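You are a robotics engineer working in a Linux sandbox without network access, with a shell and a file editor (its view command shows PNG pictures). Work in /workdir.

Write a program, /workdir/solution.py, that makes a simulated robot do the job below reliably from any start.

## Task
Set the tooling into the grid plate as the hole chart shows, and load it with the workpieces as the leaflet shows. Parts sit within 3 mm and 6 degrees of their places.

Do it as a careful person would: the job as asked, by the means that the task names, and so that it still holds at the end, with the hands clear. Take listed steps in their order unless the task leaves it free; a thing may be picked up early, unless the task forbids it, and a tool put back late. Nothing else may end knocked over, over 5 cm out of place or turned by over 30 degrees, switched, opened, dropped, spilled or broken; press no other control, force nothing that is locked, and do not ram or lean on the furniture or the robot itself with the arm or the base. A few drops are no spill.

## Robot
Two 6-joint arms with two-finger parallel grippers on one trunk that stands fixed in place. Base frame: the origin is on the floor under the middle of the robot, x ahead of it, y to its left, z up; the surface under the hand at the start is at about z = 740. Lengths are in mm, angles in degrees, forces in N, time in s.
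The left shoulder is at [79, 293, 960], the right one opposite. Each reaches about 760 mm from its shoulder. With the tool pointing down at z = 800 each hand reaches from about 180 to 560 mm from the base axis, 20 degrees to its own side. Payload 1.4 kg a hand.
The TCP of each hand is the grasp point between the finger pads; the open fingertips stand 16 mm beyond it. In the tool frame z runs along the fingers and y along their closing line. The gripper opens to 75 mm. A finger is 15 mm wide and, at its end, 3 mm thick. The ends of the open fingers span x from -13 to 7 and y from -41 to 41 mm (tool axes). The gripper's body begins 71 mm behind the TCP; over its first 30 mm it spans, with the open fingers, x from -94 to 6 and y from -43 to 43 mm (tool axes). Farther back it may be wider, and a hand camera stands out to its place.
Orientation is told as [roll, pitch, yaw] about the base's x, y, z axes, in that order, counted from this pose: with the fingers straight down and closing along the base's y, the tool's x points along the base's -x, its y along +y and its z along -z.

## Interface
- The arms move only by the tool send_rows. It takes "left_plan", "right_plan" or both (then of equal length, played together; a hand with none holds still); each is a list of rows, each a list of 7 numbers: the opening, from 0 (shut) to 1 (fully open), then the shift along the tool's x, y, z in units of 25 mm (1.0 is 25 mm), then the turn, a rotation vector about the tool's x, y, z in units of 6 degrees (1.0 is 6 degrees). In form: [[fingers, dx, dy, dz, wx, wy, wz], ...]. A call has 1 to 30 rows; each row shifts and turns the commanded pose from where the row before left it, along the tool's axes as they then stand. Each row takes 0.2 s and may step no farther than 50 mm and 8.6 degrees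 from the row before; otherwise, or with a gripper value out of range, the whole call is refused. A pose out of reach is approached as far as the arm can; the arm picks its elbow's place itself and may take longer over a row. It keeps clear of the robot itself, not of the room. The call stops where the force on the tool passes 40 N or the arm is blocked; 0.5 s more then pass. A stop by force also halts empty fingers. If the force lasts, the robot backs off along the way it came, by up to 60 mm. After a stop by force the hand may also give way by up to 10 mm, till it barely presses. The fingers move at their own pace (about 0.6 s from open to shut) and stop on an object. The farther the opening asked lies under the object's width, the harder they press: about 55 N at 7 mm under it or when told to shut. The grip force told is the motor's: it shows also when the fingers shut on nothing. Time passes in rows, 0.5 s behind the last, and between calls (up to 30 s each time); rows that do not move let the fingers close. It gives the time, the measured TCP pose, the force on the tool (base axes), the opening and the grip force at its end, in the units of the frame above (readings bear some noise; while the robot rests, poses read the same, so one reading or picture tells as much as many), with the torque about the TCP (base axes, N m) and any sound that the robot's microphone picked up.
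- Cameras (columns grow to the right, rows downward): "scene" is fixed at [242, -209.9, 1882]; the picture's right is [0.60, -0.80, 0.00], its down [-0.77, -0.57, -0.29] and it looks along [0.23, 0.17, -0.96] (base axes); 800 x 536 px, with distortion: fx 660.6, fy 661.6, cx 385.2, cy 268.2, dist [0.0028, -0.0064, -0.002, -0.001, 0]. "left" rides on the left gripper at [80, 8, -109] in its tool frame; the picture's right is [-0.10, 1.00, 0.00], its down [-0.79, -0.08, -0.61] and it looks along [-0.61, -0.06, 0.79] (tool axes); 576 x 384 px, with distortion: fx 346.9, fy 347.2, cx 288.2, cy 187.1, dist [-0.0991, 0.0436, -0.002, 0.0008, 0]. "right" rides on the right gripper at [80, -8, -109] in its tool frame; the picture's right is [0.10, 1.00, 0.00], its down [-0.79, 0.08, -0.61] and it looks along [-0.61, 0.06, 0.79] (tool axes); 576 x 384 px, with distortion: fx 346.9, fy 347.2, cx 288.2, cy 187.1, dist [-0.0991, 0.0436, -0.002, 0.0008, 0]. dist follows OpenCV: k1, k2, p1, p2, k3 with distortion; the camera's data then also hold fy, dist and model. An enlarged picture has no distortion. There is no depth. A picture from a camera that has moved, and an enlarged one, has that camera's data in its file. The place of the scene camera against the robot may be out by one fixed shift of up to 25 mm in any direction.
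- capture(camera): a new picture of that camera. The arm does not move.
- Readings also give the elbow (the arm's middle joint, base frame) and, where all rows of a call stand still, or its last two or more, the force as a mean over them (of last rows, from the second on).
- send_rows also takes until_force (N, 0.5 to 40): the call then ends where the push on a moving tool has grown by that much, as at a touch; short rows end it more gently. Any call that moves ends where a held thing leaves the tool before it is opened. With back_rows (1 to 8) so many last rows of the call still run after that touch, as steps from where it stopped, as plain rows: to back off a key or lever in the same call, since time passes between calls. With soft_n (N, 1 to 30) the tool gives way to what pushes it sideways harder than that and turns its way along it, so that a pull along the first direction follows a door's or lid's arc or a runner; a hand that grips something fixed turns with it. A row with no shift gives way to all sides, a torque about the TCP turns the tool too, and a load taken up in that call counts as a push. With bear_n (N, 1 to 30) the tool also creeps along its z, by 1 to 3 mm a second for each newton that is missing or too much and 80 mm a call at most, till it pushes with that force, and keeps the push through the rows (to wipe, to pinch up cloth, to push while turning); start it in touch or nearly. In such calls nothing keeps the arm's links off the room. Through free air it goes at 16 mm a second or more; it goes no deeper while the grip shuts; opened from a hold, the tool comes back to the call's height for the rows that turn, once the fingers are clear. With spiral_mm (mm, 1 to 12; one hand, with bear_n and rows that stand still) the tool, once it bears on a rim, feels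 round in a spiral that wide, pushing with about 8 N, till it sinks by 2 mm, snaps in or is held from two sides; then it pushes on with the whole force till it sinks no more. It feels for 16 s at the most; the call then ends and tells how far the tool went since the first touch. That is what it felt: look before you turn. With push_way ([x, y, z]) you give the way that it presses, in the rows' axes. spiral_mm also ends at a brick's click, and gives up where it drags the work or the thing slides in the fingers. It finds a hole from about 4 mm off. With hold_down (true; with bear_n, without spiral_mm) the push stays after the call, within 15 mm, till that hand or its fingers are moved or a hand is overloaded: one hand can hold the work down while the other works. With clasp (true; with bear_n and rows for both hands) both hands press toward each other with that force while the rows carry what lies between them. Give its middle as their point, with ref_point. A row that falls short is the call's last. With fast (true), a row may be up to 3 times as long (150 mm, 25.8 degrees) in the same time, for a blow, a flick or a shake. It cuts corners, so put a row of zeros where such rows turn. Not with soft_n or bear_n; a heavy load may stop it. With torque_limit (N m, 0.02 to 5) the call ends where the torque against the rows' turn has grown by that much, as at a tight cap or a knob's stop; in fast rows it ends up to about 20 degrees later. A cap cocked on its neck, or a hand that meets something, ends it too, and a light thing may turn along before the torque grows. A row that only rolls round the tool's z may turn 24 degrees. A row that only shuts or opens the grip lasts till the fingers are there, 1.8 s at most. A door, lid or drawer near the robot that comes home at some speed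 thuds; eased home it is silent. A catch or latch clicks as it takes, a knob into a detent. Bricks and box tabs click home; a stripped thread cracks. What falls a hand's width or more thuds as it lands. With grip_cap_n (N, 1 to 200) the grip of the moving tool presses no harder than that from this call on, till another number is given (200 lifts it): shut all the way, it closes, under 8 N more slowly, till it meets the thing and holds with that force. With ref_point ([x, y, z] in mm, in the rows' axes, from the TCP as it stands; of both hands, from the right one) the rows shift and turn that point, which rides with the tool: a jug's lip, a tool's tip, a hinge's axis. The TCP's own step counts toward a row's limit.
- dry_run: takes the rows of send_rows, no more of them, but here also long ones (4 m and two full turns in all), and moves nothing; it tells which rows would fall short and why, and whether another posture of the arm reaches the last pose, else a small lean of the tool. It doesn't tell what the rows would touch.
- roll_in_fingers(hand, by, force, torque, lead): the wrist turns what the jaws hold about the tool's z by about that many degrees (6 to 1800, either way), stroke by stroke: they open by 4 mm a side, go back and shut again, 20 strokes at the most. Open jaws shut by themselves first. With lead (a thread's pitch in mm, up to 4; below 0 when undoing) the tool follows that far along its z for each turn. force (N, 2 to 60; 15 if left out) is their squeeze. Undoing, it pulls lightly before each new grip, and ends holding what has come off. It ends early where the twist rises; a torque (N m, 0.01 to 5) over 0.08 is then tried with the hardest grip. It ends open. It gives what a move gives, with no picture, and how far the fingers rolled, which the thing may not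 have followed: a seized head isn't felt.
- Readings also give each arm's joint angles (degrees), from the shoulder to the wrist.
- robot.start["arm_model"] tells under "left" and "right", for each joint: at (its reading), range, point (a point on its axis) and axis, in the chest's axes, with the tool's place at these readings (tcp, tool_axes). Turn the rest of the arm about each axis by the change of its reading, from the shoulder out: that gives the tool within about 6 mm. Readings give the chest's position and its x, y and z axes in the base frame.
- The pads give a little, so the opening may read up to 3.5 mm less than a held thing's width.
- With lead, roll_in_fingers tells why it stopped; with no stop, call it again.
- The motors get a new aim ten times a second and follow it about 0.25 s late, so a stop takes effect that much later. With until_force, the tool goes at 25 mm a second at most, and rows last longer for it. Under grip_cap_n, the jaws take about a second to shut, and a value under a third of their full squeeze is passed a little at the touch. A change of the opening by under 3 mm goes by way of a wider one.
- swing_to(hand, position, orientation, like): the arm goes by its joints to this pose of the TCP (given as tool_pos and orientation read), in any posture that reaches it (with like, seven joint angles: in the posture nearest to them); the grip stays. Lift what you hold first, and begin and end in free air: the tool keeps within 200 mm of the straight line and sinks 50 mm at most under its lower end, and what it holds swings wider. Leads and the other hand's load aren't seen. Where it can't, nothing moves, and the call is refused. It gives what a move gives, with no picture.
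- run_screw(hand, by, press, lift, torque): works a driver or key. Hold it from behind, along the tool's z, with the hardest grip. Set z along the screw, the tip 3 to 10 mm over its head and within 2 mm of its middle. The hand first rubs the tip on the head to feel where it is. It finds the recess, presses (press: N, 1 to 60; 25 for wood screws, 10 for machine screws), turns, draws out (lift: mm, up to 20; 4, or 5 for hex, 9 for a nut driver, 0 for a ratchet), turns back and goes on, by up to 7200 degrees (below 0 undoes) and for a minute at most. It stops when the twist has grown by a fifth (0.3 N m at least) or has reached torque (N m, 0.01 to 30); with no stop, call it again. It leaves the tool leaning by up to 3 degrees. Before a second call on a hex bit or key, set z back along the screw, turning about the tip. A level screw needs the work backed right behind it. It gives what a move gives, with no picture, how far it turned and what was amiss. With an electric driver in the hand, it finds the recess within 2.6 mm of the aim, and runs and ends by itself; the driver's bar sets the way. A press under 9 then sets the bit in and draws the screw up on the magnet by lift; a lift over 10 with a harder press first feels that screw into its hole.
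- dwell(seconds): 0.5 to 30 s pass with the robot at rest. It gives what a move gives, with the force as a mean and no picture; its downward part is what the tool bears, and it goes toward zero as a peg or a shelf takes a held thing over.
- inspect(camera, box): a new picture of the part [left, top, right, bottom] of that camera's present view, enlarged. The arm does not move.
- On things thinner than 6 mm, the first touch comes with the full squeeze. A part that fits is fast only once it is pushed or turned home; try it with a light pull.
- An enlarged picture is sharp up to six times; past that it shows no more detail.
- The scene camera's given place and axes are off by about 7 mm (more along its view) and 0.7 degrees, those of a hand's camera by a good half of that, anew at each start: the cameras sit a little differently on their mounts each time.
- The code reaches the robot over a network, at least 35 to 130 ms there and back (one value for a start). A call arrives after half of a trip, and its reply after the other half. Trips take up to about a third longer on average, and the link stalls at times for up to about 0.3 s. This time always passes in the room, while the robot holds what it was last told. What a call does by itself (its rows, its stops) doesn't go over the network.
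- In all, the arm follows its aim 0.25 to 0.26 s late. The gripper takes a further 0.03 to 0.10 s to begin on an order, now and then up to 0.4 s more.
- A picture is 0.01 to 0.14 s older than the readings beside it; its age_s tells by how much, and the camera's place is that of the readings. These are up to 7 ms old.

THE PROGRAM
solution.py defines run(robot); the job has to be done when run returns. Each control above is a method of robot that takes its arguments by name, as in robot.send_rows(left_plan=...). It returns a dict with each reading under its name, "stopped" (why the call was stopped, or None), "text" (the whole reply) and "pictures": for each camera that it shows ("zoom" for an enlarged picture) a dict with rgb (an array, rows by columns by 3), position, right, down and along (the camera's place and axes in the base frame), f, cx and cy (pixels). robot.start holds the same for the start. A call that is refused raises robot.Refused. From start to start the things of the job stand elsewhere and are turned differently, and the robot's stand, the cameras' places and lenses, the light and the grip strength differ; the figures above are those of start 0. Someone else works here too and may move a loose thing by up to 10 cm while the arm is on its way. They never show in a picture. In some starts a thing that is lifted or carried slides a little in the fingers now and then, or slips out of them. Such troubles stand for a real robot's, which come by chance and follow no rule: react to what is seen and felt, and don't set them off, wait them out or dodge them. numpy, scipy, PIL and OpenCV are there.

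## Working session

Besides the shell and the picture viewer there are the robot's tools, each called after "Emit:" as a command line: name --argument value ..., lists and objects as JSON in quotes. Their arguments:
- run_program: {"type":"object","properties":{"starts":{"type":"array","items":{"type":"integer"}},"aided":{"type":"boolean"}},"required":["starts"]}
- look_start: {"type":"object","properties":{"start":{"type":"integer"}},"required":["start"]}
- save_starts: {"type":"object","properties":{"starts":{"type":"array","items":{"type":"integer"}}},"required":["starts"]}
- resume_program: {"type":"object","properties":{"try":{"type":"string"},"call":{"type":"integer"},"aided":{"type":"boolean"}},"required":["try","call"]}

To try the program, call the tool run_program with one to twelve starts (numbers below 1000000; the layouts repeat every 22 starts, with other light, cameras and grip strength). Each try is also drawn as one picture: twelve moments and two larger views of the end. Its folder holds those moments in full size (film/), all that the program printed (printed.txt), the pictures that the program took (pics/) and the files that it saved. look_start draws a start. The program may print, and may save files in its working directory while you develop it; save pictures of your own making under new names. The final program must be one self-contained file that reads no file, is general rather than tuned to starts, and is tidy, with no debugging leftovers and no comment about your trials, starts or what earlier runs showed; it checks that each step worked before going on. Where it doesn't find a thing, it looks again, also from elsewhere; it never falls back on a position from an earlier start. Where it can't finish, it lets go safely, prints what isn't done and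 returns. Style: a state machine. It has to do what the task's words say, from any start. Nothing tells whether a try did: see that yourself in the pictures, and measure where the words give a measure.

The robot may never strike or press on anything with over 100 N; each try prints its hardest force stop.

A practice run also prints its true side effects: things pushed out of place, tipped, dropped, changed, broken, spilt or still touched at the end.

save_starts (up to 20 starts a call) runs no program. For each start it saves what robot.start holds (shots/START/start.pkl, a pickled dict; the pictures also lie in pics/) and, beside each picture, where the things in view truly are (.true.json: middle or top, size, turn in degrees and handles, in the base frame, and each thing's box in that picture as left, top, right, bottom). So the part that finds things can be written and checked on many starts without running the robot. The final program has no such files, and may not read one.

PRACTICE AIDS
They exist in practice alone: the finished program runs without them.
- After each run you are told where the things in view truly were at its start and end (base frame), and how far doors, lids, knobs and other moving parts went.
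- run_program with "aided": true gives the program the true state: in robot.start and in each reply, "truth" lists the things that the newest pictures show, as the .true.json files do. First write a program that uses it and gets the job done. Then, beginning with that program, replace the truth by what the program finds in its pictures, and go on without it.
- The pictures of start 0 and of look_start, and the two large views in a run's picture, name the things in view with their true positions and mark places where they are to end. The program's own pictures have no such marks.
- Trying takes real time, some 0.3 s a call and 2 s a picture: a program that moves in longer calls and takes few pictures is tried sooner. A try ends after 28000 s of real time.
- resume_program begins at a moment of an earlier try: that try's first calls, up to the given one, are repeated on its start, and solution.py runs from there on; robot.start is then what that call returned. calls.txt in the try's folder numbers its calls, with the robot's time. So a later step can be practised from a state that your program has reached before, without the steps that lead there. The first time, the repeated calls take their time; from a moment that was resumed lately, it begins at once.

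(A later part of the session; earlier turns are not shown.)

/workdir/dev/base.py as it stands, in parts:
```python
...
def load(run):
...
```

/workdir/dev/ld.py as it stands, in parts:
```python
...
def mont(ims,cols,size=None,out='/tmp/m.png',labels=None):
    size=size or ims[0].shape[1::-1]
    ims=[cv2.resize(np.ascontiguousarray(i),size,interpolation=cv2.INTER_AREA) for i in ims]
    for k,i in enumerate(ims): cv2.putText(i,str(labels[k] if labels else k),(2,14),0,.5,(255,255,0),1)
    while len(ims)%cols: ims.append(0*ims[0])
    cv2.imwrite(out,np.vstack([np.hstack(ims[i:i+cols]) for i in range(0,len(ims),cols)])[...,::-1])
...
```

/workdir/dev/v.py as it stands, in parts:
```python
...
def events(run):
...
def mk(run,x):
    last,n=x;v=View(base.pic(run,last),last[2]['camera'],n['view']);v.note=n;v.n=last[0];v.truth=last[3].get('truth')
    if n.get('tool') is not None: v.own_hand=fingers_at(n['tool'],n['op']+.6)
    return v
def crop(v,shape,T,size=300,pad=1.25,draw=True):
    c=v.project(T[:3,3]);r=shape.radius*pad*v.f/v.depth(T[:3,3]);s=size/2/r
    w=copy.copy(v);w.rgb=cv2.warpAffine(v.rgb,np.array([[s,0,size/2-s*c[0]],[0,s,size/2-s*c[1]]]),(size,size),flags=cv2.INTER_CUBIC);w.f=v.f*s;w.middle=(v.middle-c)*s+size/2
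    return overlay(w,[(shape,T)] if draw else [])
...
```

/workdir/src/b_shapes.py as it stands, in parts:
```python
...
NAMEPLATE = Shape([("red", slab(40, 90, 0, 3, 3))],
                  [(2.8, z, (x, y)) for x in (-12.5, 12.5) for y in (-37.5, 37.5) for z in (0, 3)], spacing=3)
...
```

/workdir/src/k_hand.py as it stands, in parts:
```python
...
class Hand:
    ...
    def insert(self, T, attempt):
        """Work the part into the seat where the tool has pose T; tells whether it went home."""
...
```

```bash
cd /workdir && cat src/l_run.py && cat dev/np_err.py && grep -n -i "nameplate" src/*.py
```

```text
from k_hand import *  # dev
# ------------------------------------------------------------ the state machine

State = enum.Enum("State", "FIND_PLATE CALIBRATE SURVEY CHOOSE EXAMINE SEARCH PLAN PICK CARRY PUT "
                           "VERIFY RECOVER FINAL_CHECK FINISH DONE")
PATIENCE = 20


class Job:
    """Each state is the method of its name, which returns the next state.

    A move that is stopped or refused, or a search without any candidate, leads to RECOVER.
    """

    def __init__(self, robot):
        self.robot, self.cell, self.steps = robot, Cell(robot), leaflet()
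        self.places = [place for step in self.steps for place in step]
        self.place = self.part = self.arm = self.hand = self.leg = self.target = None
        self.surveys = self.attempts = self.stops = self.checks = 0

    def run(self):
        state = State.FIND_PLATE
        while state is not State.DONE:
            REC.state(self, state)  # dev
            if REC.t > 2000: break  # dev
            try:
                state = getattr(self, state.name.lower())()
            except (Stopped, self.robot.Refused, ValueError):
                REC.say("STOP", [f.name for f in traceback.extract_tb(sys.exc_info()[2])[1:]], sys.exc_info()[1], self.arm and self.arm.q.round())  # dev
                self.stops += 1
                state = State.RECOVER if self.stops < 60 else State.FINISH if self.stops < 64 else State.DONE
        undone = [place.name for place in self.places if place.part is None]
        print("Not done: " + ", ".join(undone) if undone else "All parts are in place.")

    def loose(self, kind=None):
        placed = [place.part for place in self.places]
        return [part for part in self.cell.parts if kind in (part.kind, None) and part not in placed]

    def missing(self):
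        """The kinds of the parts whose whereabouts aren't known."""
        wanted = collections.Counter(place.kind for place in self.places)
        return list((wanted - collections.Counter(part.kind for part in self.cell.parts)).elements())

    def open_steps(self):
        """The steps that are left, each with the places that can still be filled."""
        steps, given_up = [], []
        for step in self.steps:
            empty = [place for place in step if place.part is None]
            given_up += [place for place in empty
                         if place.tries >= PATIENCE or any(base.bears(place) for base in given_up)]
            steps.append([place for place in empty if place not in given_up])
        return [step for step in steps if step]

    def coming_before(self, place):
        """The bodies that have to be set in before a place has its turn."""
        earlier = itertools.takewhile(lambda step: place not in step, self.open_steps())
        return [(other.kind.shape, other.T) for step in earlier for other in step]

    def failed(self, state):
        self.part.failures += 1
        return state

    def measure(self, part, views):
        """Fit a part's pose anew to some views."""
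        cell, shape, fits = self.cell, part.kind.shape, []
        for size in np.arange(0, 5, 0.08):
            guess = (nudged(part.T, cell.random.normal(0, size, 6) * [4, 4, 1.5, 5, 5, 8]) if size < 2.5
                     else cell.scattered(part.kind, part.T[:3, 3]))
            fits += [cell.fit(shape, guess @ pose(rx(flip)), views, (min(5 + size, 7), 2.5, 1.2, 1.2), part)
                     for flip in (0, 180)]
            if size > 0.5 and max(fit.support for fit in fits) > SURE + 0.05:
                break
        fit = max(fits, key=lambda fit: fit.support + (0.02 * fit.T[2, 2] + sum(5 * knurl_lead(view, fit.T) for view in views)
                                                       if shape in KNOBS.values() else 0))
        REC.say("  measure", part.kind.name, "%.2f/%.2f" % tuple(max(f.support for f in fits[k::2]) for k in (0, 1)), fit.T[:3, 3], fit.T[:3, 3] - part.T[:3, 3], "tilt %.0f" % angle_between(fit.T[:3, 2], EZ), len(views))  # dev
        REC.note(tag="measured", k=part.kind.name, T=fit.T, views=len(views))  # dev
        part.support = fit.support
        if fit.support > 0.3:
            bottom = apply(fit.T, shape.corners)[:, 2].min()
            part.T = shifted(fit.T, -bottom * (bottom < 3) * EZ)

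    def look_for_missing(self, points):
        """Search above some points of the table; doubtful finds get a close look."""
        cell = self.cell
        finder = Finder(cell, cell.survey(points[cell.random.permutation(len(points))[:700]]))
        if not cell.tints:
            finder.find_fixtures()
        for part in finder.find(self.missing(), points):
            REC.say("  found", part.kind.name, part.T[:3, 3].round(), "%.2f" % part.support)  # dev
            if part.kind in self.missing():
                if part.support < SURE:
                    self.measure(part, cell.close_views(cell.nearest_arm(part.T[:3, 3]), part))
                if part.support > SURE - 0.02 * self.surveys:
                    cell.parts.append(part)

    def find_plate(self):
        for arm in self.cell.arms:
            if self.cell.fixtures:
                self.cell.park(arm)
            else:
                arm.move(arm.parked)
        return State.CALIBRATE if self.cell.find_plate() else State.FINISH

    def calibrate(self):
        self.attempts += 1
        if all(map(self.cell.calibrate, self.cell.arms)):
            return State.SURVEY
        return State.FIND_PLATE if self.attempts < 4 else State.FINISH

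    def survey(self):
        self.look_for_missing(self.cell.table_points(4))
        self.surveys += 1
        return State.SURVEY if self.missing() and self.surveys < 2 else State.CHOOSE

    def choose(self):
        """Take the next place of the leaflet and a part for it.

        Parts that would get hemmed in, or that hinder the grasp on another, are fetched first.
        """
        steps, early = self.open_steps(), []
        if not steps:
            return State.FINAL_CHECK if self.checks < 3 else State.FINISH
        for step in steps:
            for place, part in ((place, part) for place in step for part in self.loose(place.kind)):
                if part.urgent is None:
                    coming = self.coming_before(place) + [(other.kind.shape, other.T) for other in step]
                    part.urgent = hemmed_in(self.cell, part, coming)
                if part.urgent and step is not steps[0] and place.tries < 5:
                    early.append((place, part))
        if early:
            self.place, self.part = max(early, key=lambda pair: pair[1].urgent)
            self.arm = self.cell.nearest_arm(self.part.T[:3, 3])
            return State.EXAMINE
        self.place, options = min(steps[0], key=lambda place: place.tries // 6), []
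        for part in self.loose(self.place.kind):
            cost, legs = next(plans(self.cell, part, self.place, []))
            in_the_way = norm((part.T - self.place.T)[:2, 3]) < part.kind.shape.radius
            options.append((min(cost, 20) + 4 * part.failures - 30 * part.urgent - 100 * in_the_way, part,
                            legs[0][0] if legs else self.cell.nearest_arm(part.T[:3, 3])))
        if not options:
            self.place.tries += 5
            return State.SURVEY
        _, self.part, self.arm = min(options, key=lambda option: option[0])
        return State.EXAMINE

    def examine(self):
        self.place.tries += 1
        if self.place.tries >= PATIENCE:
            return State.CHOOSE
        self.measure(self.part, self.cell.close_views(self.arm, self.part))
        if self.part.support < SURE - 0.03 - 0.012 * min(self.place.tries, 8):
            return self.failed(State.SEARCH)
        if self.coming_before(self.place):
            return State.PLAN if self.part.urgent else State.CHOOSE
        if self.place.holds(self.part.T):
            self.place.fill(self.part)
            return State.CHOOSE
        return State.PLAN

    def search(self):
        """Look for a part around the spot where it was last known to be."""
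        self.cell.parts.remove(self.part)
        points = self.cell.table_points(4)
        self.look_for_missing(points[norm(points[:, :2] - self.part.T[:2, 3]) < 115 + self.part.kind.shape.radius])
        return State.CHOOSE

    def plan(self):
        for other in hindrances(self.cell, self.part, self.loose()):
            if other.urgent != 2 and self.place.tries < 10:
                other.urgent = 2
                return State.CHOOSE
        ways, known = plans(self.cell, self.part, self.place, self.coming_before(self.place)), []
        for bearable, way in zip((8, 20, 20, np.inf), ways):
            known.append(way)
            cost, legs = min(known, key=lambda way: way[0])
            if cost < bearable:
                self.leg, self.arm = legs[0], legs[0][0]
                REC.say("  plan %.1f" % cost, [(a.side, s1.T[:3, 3].round() if s1 else "anyhow 0 0 0", a.model.angles(s0.choice(a, g)[0]).round(), s1 and a.model.angles(s1.choice(a, g)[0]).round()) for a, g, s0, s1 in legs], np.array([w[0] for w in known]))  # dev
                return State.PICK
        self.place.tries += 5
        return self.failed(State.CHOOSE)

    def pick(self):
        arm, grasp, start, end = self.leg
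        tool, opening = start.choice(arm, grasp)
        self.hand, self.attempts = Hand(self.cell, arm, self.part), 0
        self.part.tried.append(tool)
        if not self.hand.reach_for(tool, opening) and self.part.failures % 2 == 0:
            return self.failed(State.EXAMINE)
        if not self.hand.grip(tool, start.kind.grasps[grasp], start.kind.widths[grasp]):
            self.hand.release(opening)
            return self.failed(State.EXAMINE)
        if end and self.place.holds(end.T):
            self.place.tried.append(end.choice(arm, grasp)[0])
        self.hand.lift(HOVER)
        return State.CARRY

    def carry(self):
        """Take the part to where the plan has it go or, if the hold doesn't allow that, to the mat."""
        hand = self.hand
        if not hand.gripping:
            return State.RECOVER
        hand.look_at_hold()
        trusted = self.attempts < 6 and self.part.support > 0.44 - 0.02 * self.place.tries
        wanted = self.leg[3] if trusted else None
        self.target = destination(self.cell, self.arm, self.part, self.part.kind.held_as(hand.hold, hand.width), wanted)
        REC.say("  target", self.target.T[:3, 3].round(), self.target.seat, "%.1f" % self.target.costs.min())  # dev
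        hand.travel(self.target.choice(self.arm, 0)[0], EZ)
        return State.PUT

    def put(self):
        hand, (tool, opening) = self.hand, self.target.choice(self.arm, 0)
        if not hand.gripping:
            return State.RECOVER
        self.attempts += 1
        if hand.look_at_hold() > 4 and self.attempts < 9:
            return State.CARRY
        goal = self.part.kind.nearest_twin(self.target.T, tool @ hand.hold)
        if not (self.target.seat and hand.depth):
            hand.set_down(goal @ inverse(hand.hold))
        elif not hand.insert(goal @ inverse(hand.hold), self.attempts - 1):
            return State.PUT if self.attempts < 6 else self.failed(State.CARRY)
        self.part.T, self.part.urgent, self.part.tried = goal, None, []
        hand.release(opening)
        return State.VERIFY if self.place.holds(self.part.T) else State.EXAMINE

    def verify(self):
        """Check from where the hand let go that the part sits in its place."""
        view = self.cell.rig.look(self.arm.side, apply(self.part.T, self.part.kind.shape.corners), 20)
        if not self.place.shown_by(self.cell, self.part, [self.cell.register(view)]):
            return State.EXAMINE
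        self.place.fill(self.part)
        return State.CHOOSE

    def recover(self):
        """Get clear after a move was stopped or a part was lost."""
        hand = self.hand
        for arm in self.cell.arms:
            arm.anchor()
        if hand is None:
            return State.CHOOSE if self.surveys else State.CALIBRATE if self.cell.fixtures else State.FIND_PLATE
        if hand.hold is None:
            if hand.tool[2, 3] < 70:
                hand.release(max(hand.arm.grip, hand.width + GAPE))
            return self.failed(State.CHOOSE)
        self.attempts += 2
        if hand.gripping and self.attempts < 13:
            hand.lift(np.clip(90 - hand.tool[2, 3], 2, HOVER))
            return State.CARRY
        self.part.T = hand.below()
        if hand.gripping:
            hand.glide(self.part.T @ inverse(hand.hold), 20)
        hand.release(hand.width + GAPE)
        return self.failed(State.SEARCH)

    def final_check(self):
        """Look at the plate again; a part that bears another is shown by that one."""
        cell, arm = self.cell, self.cell.nearest_arm(PLATE.middle)
        quarters = [slab(80, 110, 25, 50, at=at) for at in itertools.product((-40, 45), (-60, 60))]
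        views = [cell.register(cell.rig.look(arm.side, quarter, 12))
                 for _ in cell.vantages(arm, HOLES + 30 * EZ, (300, 380), 3) for quarter in quarters]
        filled = [place for place in self.places if place.part]
        doubtful = [place for place in filled
                    if not any(map(place.bears, filled)) and not place.shown_by(cell, place.part, views)]
        for place in doubtful:
            place.part = None
        self.checks += 1
        return State.CHOOSE if doubtful else State.FINISH

    def finish(self):
        hand = self.hand
        if hand and hand.hold is not None:
            hand.glide(hand.below() @ inverse(hand.hold), 20)
            hand.release(hand.width + GAPE)
        for arm in self.cell.arms:
            self.cell.park(arm)
        return State.DONE


def run(robot):
    robot = Rec(robot)  # dev
    Job(robot).run()
import sys,re;sys.path.insert(0,'/workdir/dev')
from v import *
np.set_printoptions(precision=1,suppress=True,linewidth=200,floatmode='fixed',sign=' ')
num=lambda s:[float(x) for x in re.findall(r'-?\d+\.\d*(?:e-?\d+)?',s)]
out=[]
for run in sorted(sum((glob.glob('runs/%s*'%p) for p in sys.argv[1:]),[])):
    T=open(run+'/log.txt',errors='ignore').read().split('\n');ins=[]
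    for i,l in enumerate(T):
        m=re.match(r'  INSERT nameplate (\d+) rise (\S+) (\[.*\]) (\w+)',l)
        if m:
            j=max(j for j in range(i) if T[j].startswith('  approach'));k=max(k for k in range(j) if T[k].startswith('PUT'))
            ins.append((int(T[k].split()[2]),[num(x)[:3] for x in T[j:i] if x.startswith('  glide')],num(m[3]),float(m[2])))
    if not ins: continue
    L=[e for e in base.load(run) if e[1]!='note']
    for n,g,q,rise in ins:
        k=next(k for k in range(n,len(L)) if all(e[1]=='send_rows' for e in L[k:k+4]) and L[k-1][1]=='inspect')
        st=[x['centre'] for e in L[max(0,k-200):] for x in e[3].get('truth') or [] if 'stud' in x['name'] and x['centre'][2]==768]
        st=np.array(st);goal=(np.percentile(st,15,0)+np.percentile(st,85,0))/2*[1,1,0]+[0,0,779]
        tr=[next(((np.array(x['centre'])-goal)@rz(q[0]) for x in e[3]['truth'] if 'namepl' in x['name']),np.full(3,np.nan)) for e in L[k:k+4]]
        yaw=[(x['yaw']%180)-90 for x in L[k][3]['truth'] if 'namepl' in x['name']]
        out.append((run[5:].replace('_start','_'),np.array(q),np.array(tr),np.array(g[:4])+[[2,0,7],[-1.2,0,7],[0,0,4],[0,0,0]],yaw))
pickle.dump(out,open('/tmp/np.pkl','wb'))
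for r,q,tr,g,yaw in out:
    if tr[3,2]>1.5: print(r,q[[0,2,4,5]].astype(int),'true',tr[0],tr[1],tr[3],'est',g[0],g[1],yaw)
for ok in (1,0):
  for s in (1,-1):
    o=[x for x in out if (x[2][3,2]<=1.5)==ok and x[1][5]*s>0]
    if o: print(ok,s,len(o),*[('true',np.nanmean([x[2][k] for x in o],0),np.nanstd([x[2][k] for x in o],0),'err',np.nanmean([x[2][k]-x[3][k] for x in o],0),np.nanstd([x[2][k]-x[3][k] for x in o],0)) for k in (0,1)],sep='\n   ')
src/b_shapes.py:131:NAMEPLATE = Shape([("red", slab(40, 90, 0, 3, 3))],
src/g_plan.py:127:    Kind("nameplate", NAMEPLATE, both_ways_up(HALF_TURNS),
src/j_job.py:38:            [Place("nameplate", "A2-D3", 16, "stud")],
src/k_hand.py:9:           "nest": (1.2, PIN, 12, 5), "shaft": (3.0, 0, 0, 0), "nameplate": (0.4, 7, 0, 2),
```

```bash
cd /workdir && cat src/d_fit.py && cat dev/build.sh && python dev/np_err.py 03 | tail -50
```

```text
from c_view import *  # dev
# -------------------------------------------------------------- outline fitting

SURE = 0.58


def hidden_by(bodies, points, eye):
    """Which points are hidden from the eye by any of the (shape, pose) bodies."""
    hidden = np.zeros(len(points), bool)
    sight = unit(points - eye)
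    for shape, T in bodies:
        offset = T[:3, 3] - eye
        near = ~hidden & (offset @ offset - (sight @ offset) ** 2 < shape.radius ** 2)
        if near.any():
            hidden[near] = shape.crossings((points[near] - T[:3, 3]) @ T[:3, :3], -offset @ T[:3, :3])[0]
    return hidden


class Edges:
    """The picture's edges on short lines across a shape's expected outline."""

    TAPS = np.arange(-11, 12)

    def __init__(self, view, shift, shape, T, reach, others):
        inside = view.contains(view.project(apply(T, shape.edges[:, :3])), 3)
        points, outward, bounding = shape.outline(apply(inverse(T), view.eye), wanted=inside)
        points, outward = apply(T, points), outward @ T[:3, :3].T
        seen = ~hidden_by(others + view.own_hand, points, view.eye)
        self.view, self.count = view, seen.sum()
        if self.count < 8:
            return
        points, outward, bounding = points[seen], outward[seen], bounding[seen]
        self.grain = view.depth(T[:3, 3]) / view.f
        self.step = max(reach / 9, 0.7 * self.grain)
        pixels, motion = view.project(points) + shift / self.grain, pixel_motion(view, points, T[:3, 3])
        along = unit((motion[..., :3] @ np.cross(outward, points - view.eye)[..., None])[..., 0])
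        self.across = np.column_stack([-along[:, 1], along[:, 0]])
        self.motion = (self.across[:, None] @ motion)[:, 0] * self.grain
        self.pixels = pixels  # dev
        stride = self.step / self.grain
        lines = pixels[:, None] + self.across[:, None] * self.TAPS[:, None] * stride
        colours = [view.sample(lines + along[:, None] * side * stride, stride) for side in (-1, 0, 1)]
        mean = sum(colours) / 3
        rise = norm(mean[:, 2:] - mean[:, :-2])
        before, peak, after = rise[:, :-2], rise[:, 1:-1], rise[:, 2:]
        strength = np.maximum(peak - 1.2 * norm(colours[2] - colours[0])[:, 2:-2], 0)
        self.weight = ((peak >= before) & (peak > after)) * strength ** 2 / (strength ** 2 + 7.0 ** 2)
        self.weight *= 0.4 + 0.6 * peak / (peak.max(1, keepdims=True) + 1e-3)
        between = np.clip((after - before) / np.maximum(4 * peak - 2 * (before + after), 1e-3), -0.5, 0.5)
        self.offset = (self.TAPS[2:-2] + between) * self.step

    def pull(self, expected, width):
        """For each line: how far its likely edge is from expected (mm), and how sure that is."""
        miss = self.offset - expected[:, None]
        odds = self.weight * np.exp(-0.5 * (miss / (width * self.step)) ** 2)
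        total = odds.sum(1)
        return (odds * miss).sum(1) / (total + 1e-9), total / (total + 0.15)


class Fit:
    """A shape's pose, refined until its outline lies on the edges of the views.

    The pose is drawn toward the guess as the covariance spread of its twist allows.
    """

    def __init__(self, shape, guess, spread, views, others=(), reaches=(5, 2.5, 1.2)):
        self.shape, self.T, self.spread, self.support = shape, guess, spread, 0.0
        self.shifts = {view: np.zeros(2) for view in views}
        for reach in reaches:
            edges = [Edges(view, self.shifts[view], shape, self.T, reach, list(others)) for view in views]
            self.edges = [e for e in edges if e.count >= 8]
            if not self.edges:
                self.support = 0.0
                return
            self.refine(guess, np.linalg.inv(spread))

    def refine(self, guess, stiffness):
        size = 6 + 2 * len(self.edges)
        prior = np.diag(np.repeat([0.0] * 3 + [e.view.doubt ** -2 for e in self.edges], 2))
        prior[:6, :6] = stiffness
        wanted = np.concatenate([difference(guess, self.T)] + [-self.shifts[e.view] for e in self.edges])
        x = np.zeros(size)
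        slopes = [np.zeros((e.count, size)) for e in self.edges]
        for k, (J, e) in enumerate(zip(slopes, self.edges)):
            J[:, :6], J[:, 6 + 2 * k:8 + 2 * k] = e.motion, e.across
        for width in (5, 4, 3, 2.2, 1.6, 1.2, 1.2):
            H, g, sure = prior.copy(), prior @ (wanted - x), []
            for J, e in zip(slopes, self.edges):
                miss, e.sure = e.pull(J @ x, width)
                weight = e.sure / (width * e.step * 1.2) ** 2
                H += (J.T * weight) @ J
                g += (J.T * weight) @ miss
                sure.append(e.sure)
            x += np.linalg.solve(H, g)
        self.T, self.spread = nudged(self.T, x[:6]), np.linalg.inv(H)[:6, :6]
        self.support = np.concatenate(sure).sum() / max(sum(map(len, sure)), 40)
        for e, shift in zip(self.edges, x[6:].reshape(-1, 2)):
            self.shifts[e.view] += shift


def spread_of(*sizes):
    return np.diag(np.square(np.array(sizes, float)))


def knurl_lead(view, T):
    """How much more ribbed a knob's side looks at its upper end than at its lower end."""
    eye = apply(inverse(T), view.eye)
    around, z = np.meshgrid(heading(eye) + np.arange(-45, 45.1, 1.5), np.outer([1, -1], np.arange(3, 6.6, 0.5)))
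    side = np.stack([12 * np.cos(np.radians(around)), 12 * np.sin(np.radians(around)), z], -1)
    light = np.log(view.sample(view.project(apply(T, side))).max(-1) + 10).reshape(2, -1, len(around[0])).mean(1)
    upper, lower = np.median(abs(light[:, 3:-3] - (light[:, 6:] + light[:, :-6]) / 2), 1)
    return (upper - lower) * (1 - unit(eye)[2] ** 2)
#!/bin/bash
# usage: [FINAL=1] build.sh file...   (concatenate; '# dev' imports always dropped, other '# dev' lines only if FINAL)
cd /workdir; pat='^from .*  # dev$'; [ -n "$FINAL" ] && pat='  # dev$'
for f in "$@"; do grep -v "$pat" $f; echo; echo; done | head -n -2 > solution.py; python -m py_compile solution.py
030_258 [ 38 -31  36  42] true [-2.7 -1.0  8.0] [-4.1 -1.2  8.0] [-2.7 -1.0  8.0] est [-0.1 -0.3  5.5] [-1.8 -0.3  5.2] [0.0]
030_260 [ 35 -26  32  43] true [ 1.8 -1.8  8.0] [ 0.9 -1.3  7.0] [ 1.8 -1.8  7.0] est [ 0.8 -0.0  5.2] [-0.3 -0.1  4.7] [0.0]
030_261 [ 34 -25  36  46] true [ 1.8 -1.8  8.0] [ 1.8 -1.8  8.0] [ 1.8 -1.8  8.0] est [ 0.9 -0.1  4.8] [-0.3 -0.2  4.4] [0.0]
033_272 [ 15 -19  50  61] true [ 2.3 -1.1  8.0] [ 0.4 -0.6  8.0] [ 0.6  0.4  2.0] est [ 3.8  0.2  7.1] [ 1.7  0.3  7.3] [0.0]
033_278 [ 31 -46  36  45] true [ 2.4 -0.9  8.0] [ 1.0 -1.2  7.0] [ 4.3  0.3  7.0] est [ 1.4  0.7  5.6] [-0.8  0.1  4.0] [0.0]
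033_278 [-12 -16 -53 -68] true [ 0.7  3.7  8.0] [-0.2  3.5  8.0] [-0.0  2.5  8.0] est [ 2.3 -0.3  7.6] [ 0.7 -0.9  7.0] [1.0]
033_278 [-12 -17 -55 -69] true [ 0.9  2.8  9.0] [ 0.9  2.8  9.0] [ 1.6 -0.2  5.0] est [ 2.3  0.6  9.5] [ 1.9  0.4  8.5] [1.0]
033_279 [ 22 -25  41  58] true [ 2.1 -1.4  8.0] [-1.0 -1.2  8.0] [-1.2  1.0  6.0] est [ 2.1  0.1  5.0] [-1.7  0.0  5.1] [0.0]
033_280 [ 38 -33  38  41] true [ 1.7 -1.9  8.0] [ 0.9 -1.3  7.0] [ 3.7 -1.0  7.0] est [ 1.4  0.1  4.7] [ 1.0 -0.1  4.0] [0.0]
033_281 [ 18 -38  48  58] true [ 4.1 -1.9  8.0] [ 2.2 -1.2  8.0] [ 4.1 -1.9  8.0] est [ 3.7 -0.1  6.9] [ 0.3 -0.5  6.5] [0.0]
033_282 [ 34 -26  34  44] true [ 0.4 -2.1  7.0] [ 0.4 -2.1  8.0] [ 1.2 -2.6  8.0] est [ 2.9 -0.5  6.8] [ 1.8 -0.5  6.1] [0.0]
033_282 [-24 -19 -21 -65] true [  1.6   0.2  13.0] [ 2.9 -0.4  8.0] [ 1.6  0.2  7.0] est [ 1.4 -0.7  6.3] [ 0.1 -0.7  6.0] [0.0]
033_282 [-15  -7 -22 106] true [-1.6  0.1  7.0] [-1.6  0.1  8.0] [-1.3 -0.9  7.0] est [-2.4 -0.3  5.6] [-2.9 -0.2  5.5] [0.0]
033_284 [   7   -9  -51 -104] true [ 1.8  2.3  8.0] [-1.2  2.7  8.0] [ 0.8  2.4  8.0] est [ 1.0 -0.0  6.3] [-3.3 -0.0  6.1] [0.0]
1
   1
   22
   ('true', array([-0.2, -1.3,  5.0]), array([ 1.1,  0.8,  2.4]), 'err', array([-1.0, -1.1,  1.2]), array([ 1.1,  0.8,  0.8]))
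   ('true', array([-1.7, -0.7,  1.7]), array([ 0.8,  0.5,  2.0]), 'err', array([-0.5, -0.5,  1.6]), array([ 0.8,  0.7,  0.7]))
1
   -1
   7
   ('true', array([ 0.6,  0.9,  6.3]), array([ 1.6,  1.1,  2.0]), 'err', array([-0.6,  1.1,  1.6]), array([ 0.8,  0.9,  0.4]))
   ('true', array([-1.7,  1.3,  2.6]), array([ 1.1,  1.4,  2.3]), 'err', array([ 0.7,  1.1,  1.9]), array([ 1.1,  0.9,  0.6]))
0
   1
   10
   ('true', array([ 1.2, -1.4,  7.8]), array([ 1.9,  0.6,  0.4]), 'err', array([-0.2, -1.4,  2.1]), array([ 1.4,  0.7,  1.0]))
   ('true', array([ 0.1, -1.2,  7.7]), array([ 1.8,  0.6,  0.5]), 'err', array([ 0.4, -1.0,  2.4]), array([ 1.5,  0.5,  0.8]))
0
   -1
   4
   ('true', array([ 1.3,  2.2,  9.5]), array([ 0.4,  1.3,  2.1]), 'err', array([-0.5,  2.3,  2.1]), array([ 1.0,  1.1,  2.8]))
   ('true', array([ 0.6,  2.1,  8.2]), array([ 1.5,  1.5,  0.4]), 'err', array([ 0.8,  2.5,  1.4]), array([ 1.7,  1.4,  0.6]))
```

```bash
cd /workdir && sed -n 100,160p src/b_shapes.py && sed -n 1,145p src/g_plan.py
```

```text
        chosen = np.flatnonzero(wanted & ((first != second) | (self.sharp & first)))
        chosen = chosen[np.linspace(0, len(chosen) - 1, min(most, len(chosen))).astype(int)]
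        edges = self.edges[chosen]
        outward = unit(np.cross(edges[:, 3:6], sight[chosen]))
        outward *= np.where(np.sum(outward * (edges[:, 6:9] + edges[:, 9:12]), 1) < 0, -1, 1)[:, None]
        hidden, backed = self.crossings(edges[:, :3], eye)
        return edges[~hidden, :3], outward[~hidden], (~backed & (edges[:, 12] > 0))[~hidden]


PIN, PITCH, PLATE_TOP = 10.0, 25.0, 22.0
HOLES = np.array([[(row - 3) * PITCH, (4 - column) * PITCH, PLATE_TOP]
                  for row in range(7) for column in range(9)])


def pin(x=0.0, y=0.0):
    return "steel", turned((2.8, 0), (4, 1.5), (4, PIN), at=(x, y))


def vee_half(side):
    return "black", np.array([[side * x, y, z] for y in (-10, 10)
                              for x, z in ((0, PIN), (33, PIN), (33, 36), (14, 36), (0, 22))], float)


VEE = Shape([vee_half(-1), vee_half(1), pin(-25), pin(25)], spacing=3)
STUD = Shape([("steel", turned((6.5, PIN), (6.5, 25.5), (6, 26))), pin(),
              ("steel", turned((2, 26), (2, 30), (0.8, 33)))], spacing=1.5)
MANDREL = Shape([("steel", turned((15, PIN), (15, 21.4), (14.4, 22))), pin(),
                 ("steel", turned((10, 22), (10, 32.1), (8.2, 34)))])
NEST = Shape([("black", slab(38, 110, PIN, 24, 3)), pin(y=-37.5), pin(y=37.5)],
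             [(12.5, 24, (0, y)) for y in (-35, 0, 35)], spacing=4)
SHAFT = Shape([("steel", turned((12, -25), (12, 25))), ("steel", turned((8, -60), (8, 60)))], spacing=3)
NAMEPLATE = Shape([("red", slab(40, 90, 0, 3, 3))],
                  [(2.8, z, (x, y)) for x in (-12.5, 12.5) for y in (-37.5, 37.5) for z in (0, 3)], spacing=3)
RINGS = {colour: Shape([(colour, turned((18, 0), (18, 14)))], [(10.4, z, (0, 0)) for z in (0, 14)])
         for colour in ("brass", "black")}
KNOBS = {colour: Shape([(colour, turned((11.8, 0), (11.8, 7.5))),
                        (colour, turned((12, 8.8), (12, 17.9), (10.2, 20)))])
         for colour in ("green", "blue", "orange")}
PLATE = Shape([("plate", slab(195, 245, 4, PLATE_TOP, 5))], [(4.3, PLATE_TOP, at) for at in HOLES[:, :2]], spacing=20)
TOOL_TRAY = Shape([("white", slab(200, 230, 0, 17, 6))], spacing=10)
WORK_TRAY = Shape([("white", slab(200, 230, 0, 12, 6))]
                  + [("black", slab(34, 5, 12, 20, at=(0, y))) for y in (-68, -18)], spacing=10)
CARD = Shape([("white", slab(4, 428, 0, 305) @ ry(25).T)], spacing=12)
PLATFORM = Shape([("black", slab(280, 860, 85, 160))], spacing=60)


def finger_section(z, back, inner, outer):
    return [[x, y, z] for x in (back, 6.8) for y in (inner, outer)]


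def finger(side):
    sections = np.array([finger_section(16, -5, 0, 2.8), finger_section(-11, -29.5, 0.3, 7.5),
                         finger_section(-30, -48, 1, 15), finger_section(-54, -94, 1.5, 25)], float)
    return Shape([("black", sections[k:k + 2].reshape(-1, 3) * [1, side, 1]) for k in range(3)], spacing=3)


FINGERS = {side: finger(side) for side in (-1, 1)}


def fingers_at(tool, opening):
    return [(shape, tool @ pose(p=shape.middle + side * opening / 2 * EY)) for side, shape in FINGERS.items()]
from f_space import *  # dev
# ------------------------------------------------------------ grasps and plans

# Where on the pads (tool frame) a part may be pinched, and in what steps (degrees) the hand is turned about that.
PINCHES = {(-1, 0, 9): 6, (-2.5, 0, 12.5): 6, (3, 0, 12.5): 3}
THIN_PINCHES = PINCHES | {(1, 0, 10.8): 3, (1, 0, 14.7): 6, (5.6, 0, 14.8): 6, (-3.3, 0, 14.8): 6}
ROUND = rz(np.arange(0, 360, 15))
HALF_TURNS = rz(np.array([0, 180]))
UPRIGHT, TIPPED, LYING = np.eye(3), ry(40), ry(90)
PAD, HOVER, GAPE = 9 * EZ, 32.0, 11.0
# How far ahead of the arms' axes a hand camera has to stay to pass the robot's platform.
CAMERA_LIMIT = 145


def both_ways_up(symmetries):
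    return np.concatenate([symmetries, rx(180) @ symmetries])


def bite(points):
    """How far inside the outline of the pads some points of the tool frame lie."""
    x, z = points[..., 0], points[..., 2]
    return np.minimum.reduce([16 - z, 6.8 - x, 0.74 * (x + 5) + 0.67 * (16 - z)])


def centred_pinches(grasps, surface):
    """Of some grasps on a surface those that hold, moved midway between their contacts, with widths and costs."""
    local = apply(inverse(grasps), surface).astype(np.float32)
    depth, outmost, contacts, taper = bite(local), [], [], 0
    for side in (1, -1):
        wide, exact, narrow = (np.where(depth > margin, side * local[..., 1], -99) for margin in (-2, 0, 5))
        touch = np.exp((exact - exact.max(1, keepdims=True)) / 0.5)[..., None]
        contacts.append((touch * local).sum(1) / touch.sum(1))
        outmost.append(wide.max(1))
        taper = taper + wide.max(1) - narrow.max(1)
    span, widths = contacts[0] - contacts[1], outmost[0] + outmost[1]
    lever = norm(np.cross(inverse(grasps)[:, :3, 3] - contacts[0], unit(span)))
    costs = (angle_between(span, EY) / 12) ** 2 + (taper / 1.1) ** 2 + lever / 12 + 30 / np.maximum(widths, 1)
    holding = (costs < 30) & (widths < FULL_OPENING - 7)
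    centred = grasps @ pose(p=np.outer(outmost[0] - outmost[1], EY) / 2)
    return centred[holding], widths[holding], costs[holding]


class Kind:
    """A kind of part: its shape, its symmetries, how it can rest and how it can be held.

    Holds are (place, closing axis, width, cost); they and the ends of the pins are given
    in the coordinates that the shape was given in.  A part is set down in one of its rests
    and may also be found in one of its leans.
    """

    def __init__(self, name, shape, symmetries, holds, rests, leans, pins=()):
        self.name, self.shape, self.symmetries, self.round = name, shape, symmetries, len(symmetries) > 4
        self.rests, self.leans, self.pins = rests, [*rests, *leans], np.reshape(pins, (-1, 3)) - shape.middle
        self.surface = np.random.default_rng(0).permutation(np.vstack([shape.edges[:, :3], shape.skin[:, :3]]))[:900]
        grasps, thin = [], shape.half[2] < 2
        for (place, axis, width, cost), (pinch, step) in itertools.product(
                holds, (THIN_PINCHES if thin else PINCHES).items()):
            place = place - shape.middle
            tools = pose(turn_onto(EY, axis) @ ry(np.arange(0, 360, step)), place) @ pose(p=-np.array(pinch))
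            balls = hand_at(tools, width + 10)
            depths = bite(apply(inverse(tools), place + thin * np.outer([-0.5, 0.5], width * EX))).min(-1)
            free = (shape.distances(balls[..., :3]).min(-1) > balls[..., 3]).all(-1) & (depths > 1)
            grasps += [(tool, width, cost + (7 - depth) ** 2 / (7 if thin else 13))
                       for tool, depth in zip(tools[free], depths[free])]
        self.grasps, self.widths, self.costs = map(np.array, zip(*grasps))

    def held_as(self, in_hand, width):
        """This kind with no other grasp than the given one."""
        kind = copy.copy(self)
        kind.grasps, kind.widths, kind.costs = inverse(in_hand)[None], np.array([width]), np.zeros(1)
        return kind

    def pinched_by(self, grasps):
        """This kind with those of some arbitrary grasps that hold it by friction."""
        kind = copy.copy(self)
        kind.symmetries, kind.round = np.eye(3)[None], False
        kind.grasps, kind.widths, kind.costs = map(np.concatenate, zip(
            *(centred_pinches(some, self.surface) for some in np.array_split(grasps, 20))))
        return kind

    def squared(self, T):
        """The same pose with a round part spun about its axis until its y is level."""
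        axis = T[:3, 2]
        if not self.round or abs(axis[2]) > 0.995:
            return T
        y = unit(np.cross(EZ, axis))
        return pose(np.column_stack([np.cross(y, axis), y, axis]), T[:3, 3])

    def squeezed(self, hold):
        """The holds into which the pads may turn a part as they come to lie flat on it."""
        for normal in hold[1, :3] * ([[1, 1, 0], [0, 0, 1]] if self.round else np.eye(3)):
            if norm(normal) > 0.45:
                T = pose(turn_onto(hold[:3, :3] @ unit(normal), EY), PAD) @ shifted(hold, -PAD)
                yield shifted(T, -T[1, 3] * EY)

    def dent(self, hold, opening):
        """How deep a part would sink into the pads in a hold."""
        points = apply(hold, self.surface)
        return np.mean([np.minimum(bite(points), side * points[:, 1] - opening / 2).max() for side in (1, -1)])

    def nearest_twin(self, T, like):
        """Of the poses that look the same as T, the one turned least from like."""
        twins = T[:3, :3] @ self.symmetries
        R = twins[np.argmax(np.sum(twins * like[:3, :3], (1, 2)))]
        return pose(turn_onto(like[:3, 2], R[:, 2]) @ like[:3, :3] if self.round else R, T[:3, 3])


KINDS = {kind.name: kind for kind in [
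    Kind("vee block", VEE, HALF_TURNS,
         [((0, 0, 20.5), EY, 20, 0), ((0, 0, 25), EX, 66, 1.5), ((0, 0, 31), EX, 66, 2)]
         + [((side * x, 0, z), EY, 20, cost) for side in (-1, 1) for x, z, cost in ((20, 25, 0.4), (26, 30, 2))],
         [UPRIGHT, rx(90)], [rx(45), rx(180), LYING], [(-25, 0, 0), (25, 0, 0)]),
    Kind("stud", STUD, ROUND,
         [((0, 0, z), EY, 13, cost) for z, cost in ((18.5, 0), (22, 0.2), (13, 2))]
         + [((0, -slant / 25, 20.5), rx(slant) @ EY, 18, 1) for slant in (-28, -18, 18, 28)] + [((0, 0, 16.5), EZ, 33, 3)],
         [UPRIGHT, LYING], ry([45]), [(0, 0, 0)]),
    Kind("mandrel", MANDREL, ROUND,
         [((0, 0, 17), EY, 30, 0), ((0, 0, 29.5), EY, 20, 0.5)]
         + [((0, -slant / 10, 22), rx(slant) @ EY, 32, abs(slant) / 16) for slant in (-32, -25, 25, 32)],
         [UPRIGHT, TIPPED, ry(115)], ry([80, 180]), [(0, 0, 0)]),
    Kind("knob nest", NEST, HALF_TURNS,
         [((0, y, 19), EX, 38, abs(y) / 40) for y in (0, -22, 22, -44, 44)] + [((-11, 17.5, 17), EZ, 14, 6)],
         [UPRIGHT, LYING, ry(32)], ry([180]), [(0, -37.5, 0), (0, 37.5, 0)]),
    Kind("shaft", SHAFT, both_ways_up(ROUND),
         [((0, 0, 0), EY, 24, 0), ((0, 0, 15), EY, 24, 0.5), ((0, 0, 34), EY, 16, 2), ((0, 0, 50), EY, 16, 3)],
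         [LYING], ry([80])),
    Kind("nameplate", NAMEPLATE, both_ways_up(HALF_TURNS),
         [((0, y, 1.5), ry(slant) @ EX, 40, y / 30 + abs(slant) / 5) for y in (0, 14, 36)
          for slant in (0, -6, 6, -12, 12)], [UPRIGHT], [rx(12), ry(25)]),
    *[Kind(f"{colour} ring", shape, both_ways_up(ROUND), [((0, 0, 7), EY, 36, 0), ((0, 0, 11), EY, 36, 0.2)],
           [UPRIGHT], ry([30, 60, 90])) for colour, shape in RINGS.items()],
    *[Kind(f"{colour} knob", shape, ROUND,
           [((0, 0, 10), EY, 24, 0), ((0, 0, 15.5), EY, 24, 0.2), ((0, 0, 10), EZ, 20, 0.5)],
           [UPRIGHT, LYING], ry([40, 140, 180])) for colour, shape in KNOBS.items()]]}


def upward(tool):
    """The steepest way up that keeps to the plane of the fingers."""
    closing = tool[..., :3, 1]
    return unit(EZ - closing * closing[..., 2:])


class Station:
    """A pose of a part, with the cost for each arm of holding it there in each grasp.
```

```bash
cd /workdir && cat dev/v.py && grep -h -A8 -i namepl shots/44/pics/*scene*.true.json 2>/dev/null | head -40; ls shots | head -30
```

```text
"""v.py run tag kindsubstr [from] [count] : montage of the views behind notes"""
import sys;sys.path.insert(0,'/workdir/dev')
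from ld import *
from l_run import *
import glob,time
REC.say=lambda *a:None
def events(run):
    L=base.load(run);V=[];last=None;world=None
    for e in L:
        if e[1]=='inspect': last=e
        if e[1]=='note':
            n=e[2]
            if 'view' in n: V.append((last,n))
            elif n.get('tag')=='world': world=n
            elif n.get('tag') in('measured','held','shown','sight'): yield e[0],n,V[len(V)-n.get('views',1):],world
def mk(run,x):
    last,n=x;v=View(base.pic(run,last),last[2]['camera'],n['view']);v.note=n;v.n=last[0];v.truth=last[3].get('truth')
    if n.get('tool') is not None: v.own_hand=fingers_at(n['tool'],n['op']+.6)
    return v
def crop(v,shape,T,size=300,pad=1.25,draw=True):
    c=v.project(T[:3,3]);r=shape.radius*pad*v.f/v.depth(T[:3,3]);s=size/2/r
    w=copy.copy(v);w.rgb=cv2.warpAffine(v.rgb,np.array([[s,0,size/2-s*c[0]],[0,s,size/2-s*c[1]]]),(size,size),flags=cv2.INTER_CUBIC);w.f=v.f*s;w.middle=(v.middle-c)*s+size/2
    return overlay(w,[(shape,T)] if draw else [])
def cell_at(run,w,c=None):
    c=c or bare_cell(run)
    for a in c.arms: a.model.__dict__.update(w['m'][a.side]);a.aim,a.grip,a.load,a.q,a.slack=w['arms'][a.side];a.reading=forward(a.q)
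    S=dict(zip(w['fx'],(PLATE,TOOL_TRAY,WORK_TRAY,CARD,CARD)));c.fixtures={n:(S[n],T) for n,T in w['fx'].items()}
    c.parts=[Part(KINDS[k],T,.7) for k,T,f in w['parts']];c.greys,c.tints,c.mat=w['greys'],w['tints'],w['mat'];return c
def bare_cell(run):
    class Rb: start=dict(pickle.load(open(run+'/log.pkl','rb'))[3]);Refused=KeyError
    return Cell(Rb)
if __name__=='__main__':
    ims=[];lab=[];draw='-n' not in sys.argv
    for a in sys.argv[1:]:
        if a=='-n': continue
        r,tag,k,*rest=a.split(':');frm,cnt=[int(x) for x in rest]+[0,99][len(rest):];run='runs/'+r.replace('_','_start')
        for n,note,V,_ in events(run):
            if n>=frm and note['tag'].startswith(tag) and k in note['k']+'$' and cnt>0:
                cnt-=1
                for x in V[:3]: v=mk(run,x);ims.append(crop(v,KINDS[note['k']].shape,note['T'],draw=draw));lab.append('%s %d'%(note['tag'][0],v.n))
    mont(ims[:24],6 if len(ims)>12 else 4,(240,240) if len(ims)>12 else None,labels=lab)
0
1
10
11
12
13
14
15
16
17
18
19
2
20
21
22
23
24
25
26
27
28
29
3
30
31
32
33
34
35
```

```bash
cd /workdir && cat > /tmp/a.py <<'E'
import sys;sys.path.insert(0,'/workdir/dev')
from v import *
ims=[]
for r in ('033_280','033_281','033_284'):
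    run='runs/'+r.replace('_','_start')
    ev=[(n,note,V) for n,note,V,_ in events(run) if note['tag']=='held' and 'namepl' in note['k']]
    n,note,V=ev[1];v=mk(run,V[0])
    for d in (0,1): ims.append(crop(v,NAMEPLATE,note['T'],size=560,pad=1.05,draw=d))
mont([ims[i] for i in (0,2,4,1,3,5)],3)
E
python /tmp/a.py; python - <<'E'
import json,glob
for f in glob.glob('/workdir/shots/3/pics/*scene*.true.json'):
    j=json.load(open(f))
    for t in (j if isinstance(j,list) else j.get('things',j)):
        if 'namepl' in str(t) or 'stud' in str(t): print(t)
E
```

```text
{'name': 'support stud', 'centre': [581.0, 299.0, 756.0], 'size': [13.0, 13.0, 33.0], 'yaw': 49.0, 'tilt': 0, 'foot_top_z': [740.0, 773.0], 'box': [217, 254, 225, 262]}
{'name': 'support stud', 'centre': [358.0, 99.0, 756.0], 'size': [13.0, 13.0, 33.0], 'yaw': -95.0, 'tilt': 0, 'foot_top_z': [740.0, 773.0], 'box': [323, 352, 330, 361]}
{'name': 'support stud', 'centre': [451.0, 61.0, 756.0], 'size': [13.0, 13.0, 33.0], 'yaw': -159.0, 'tilt': 0, 'foot_top_z': [740.0, 773.0], 'box': [339, 305, 345, 313]}
{'name': 'support stud', 'centre': [428.0, 128.0, 756.0], 'size': [13.0, 13.0, 33.0], 'yaw': -57.0, 'tilt': 0, 'foot_top_z': [740.0, 773.0], 'box': [306, 320, 313, 327]}
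{'name': 'blank nameplate', 'centre': [580.0, -492.0, 761.0], 'size': [90.0, 40.0, 3.0], 'yaw': -90.0, 'tilt': 0, 'foot_top_z': [760.0, 763.0], 'box': [580, 211, 626, 234]}
```

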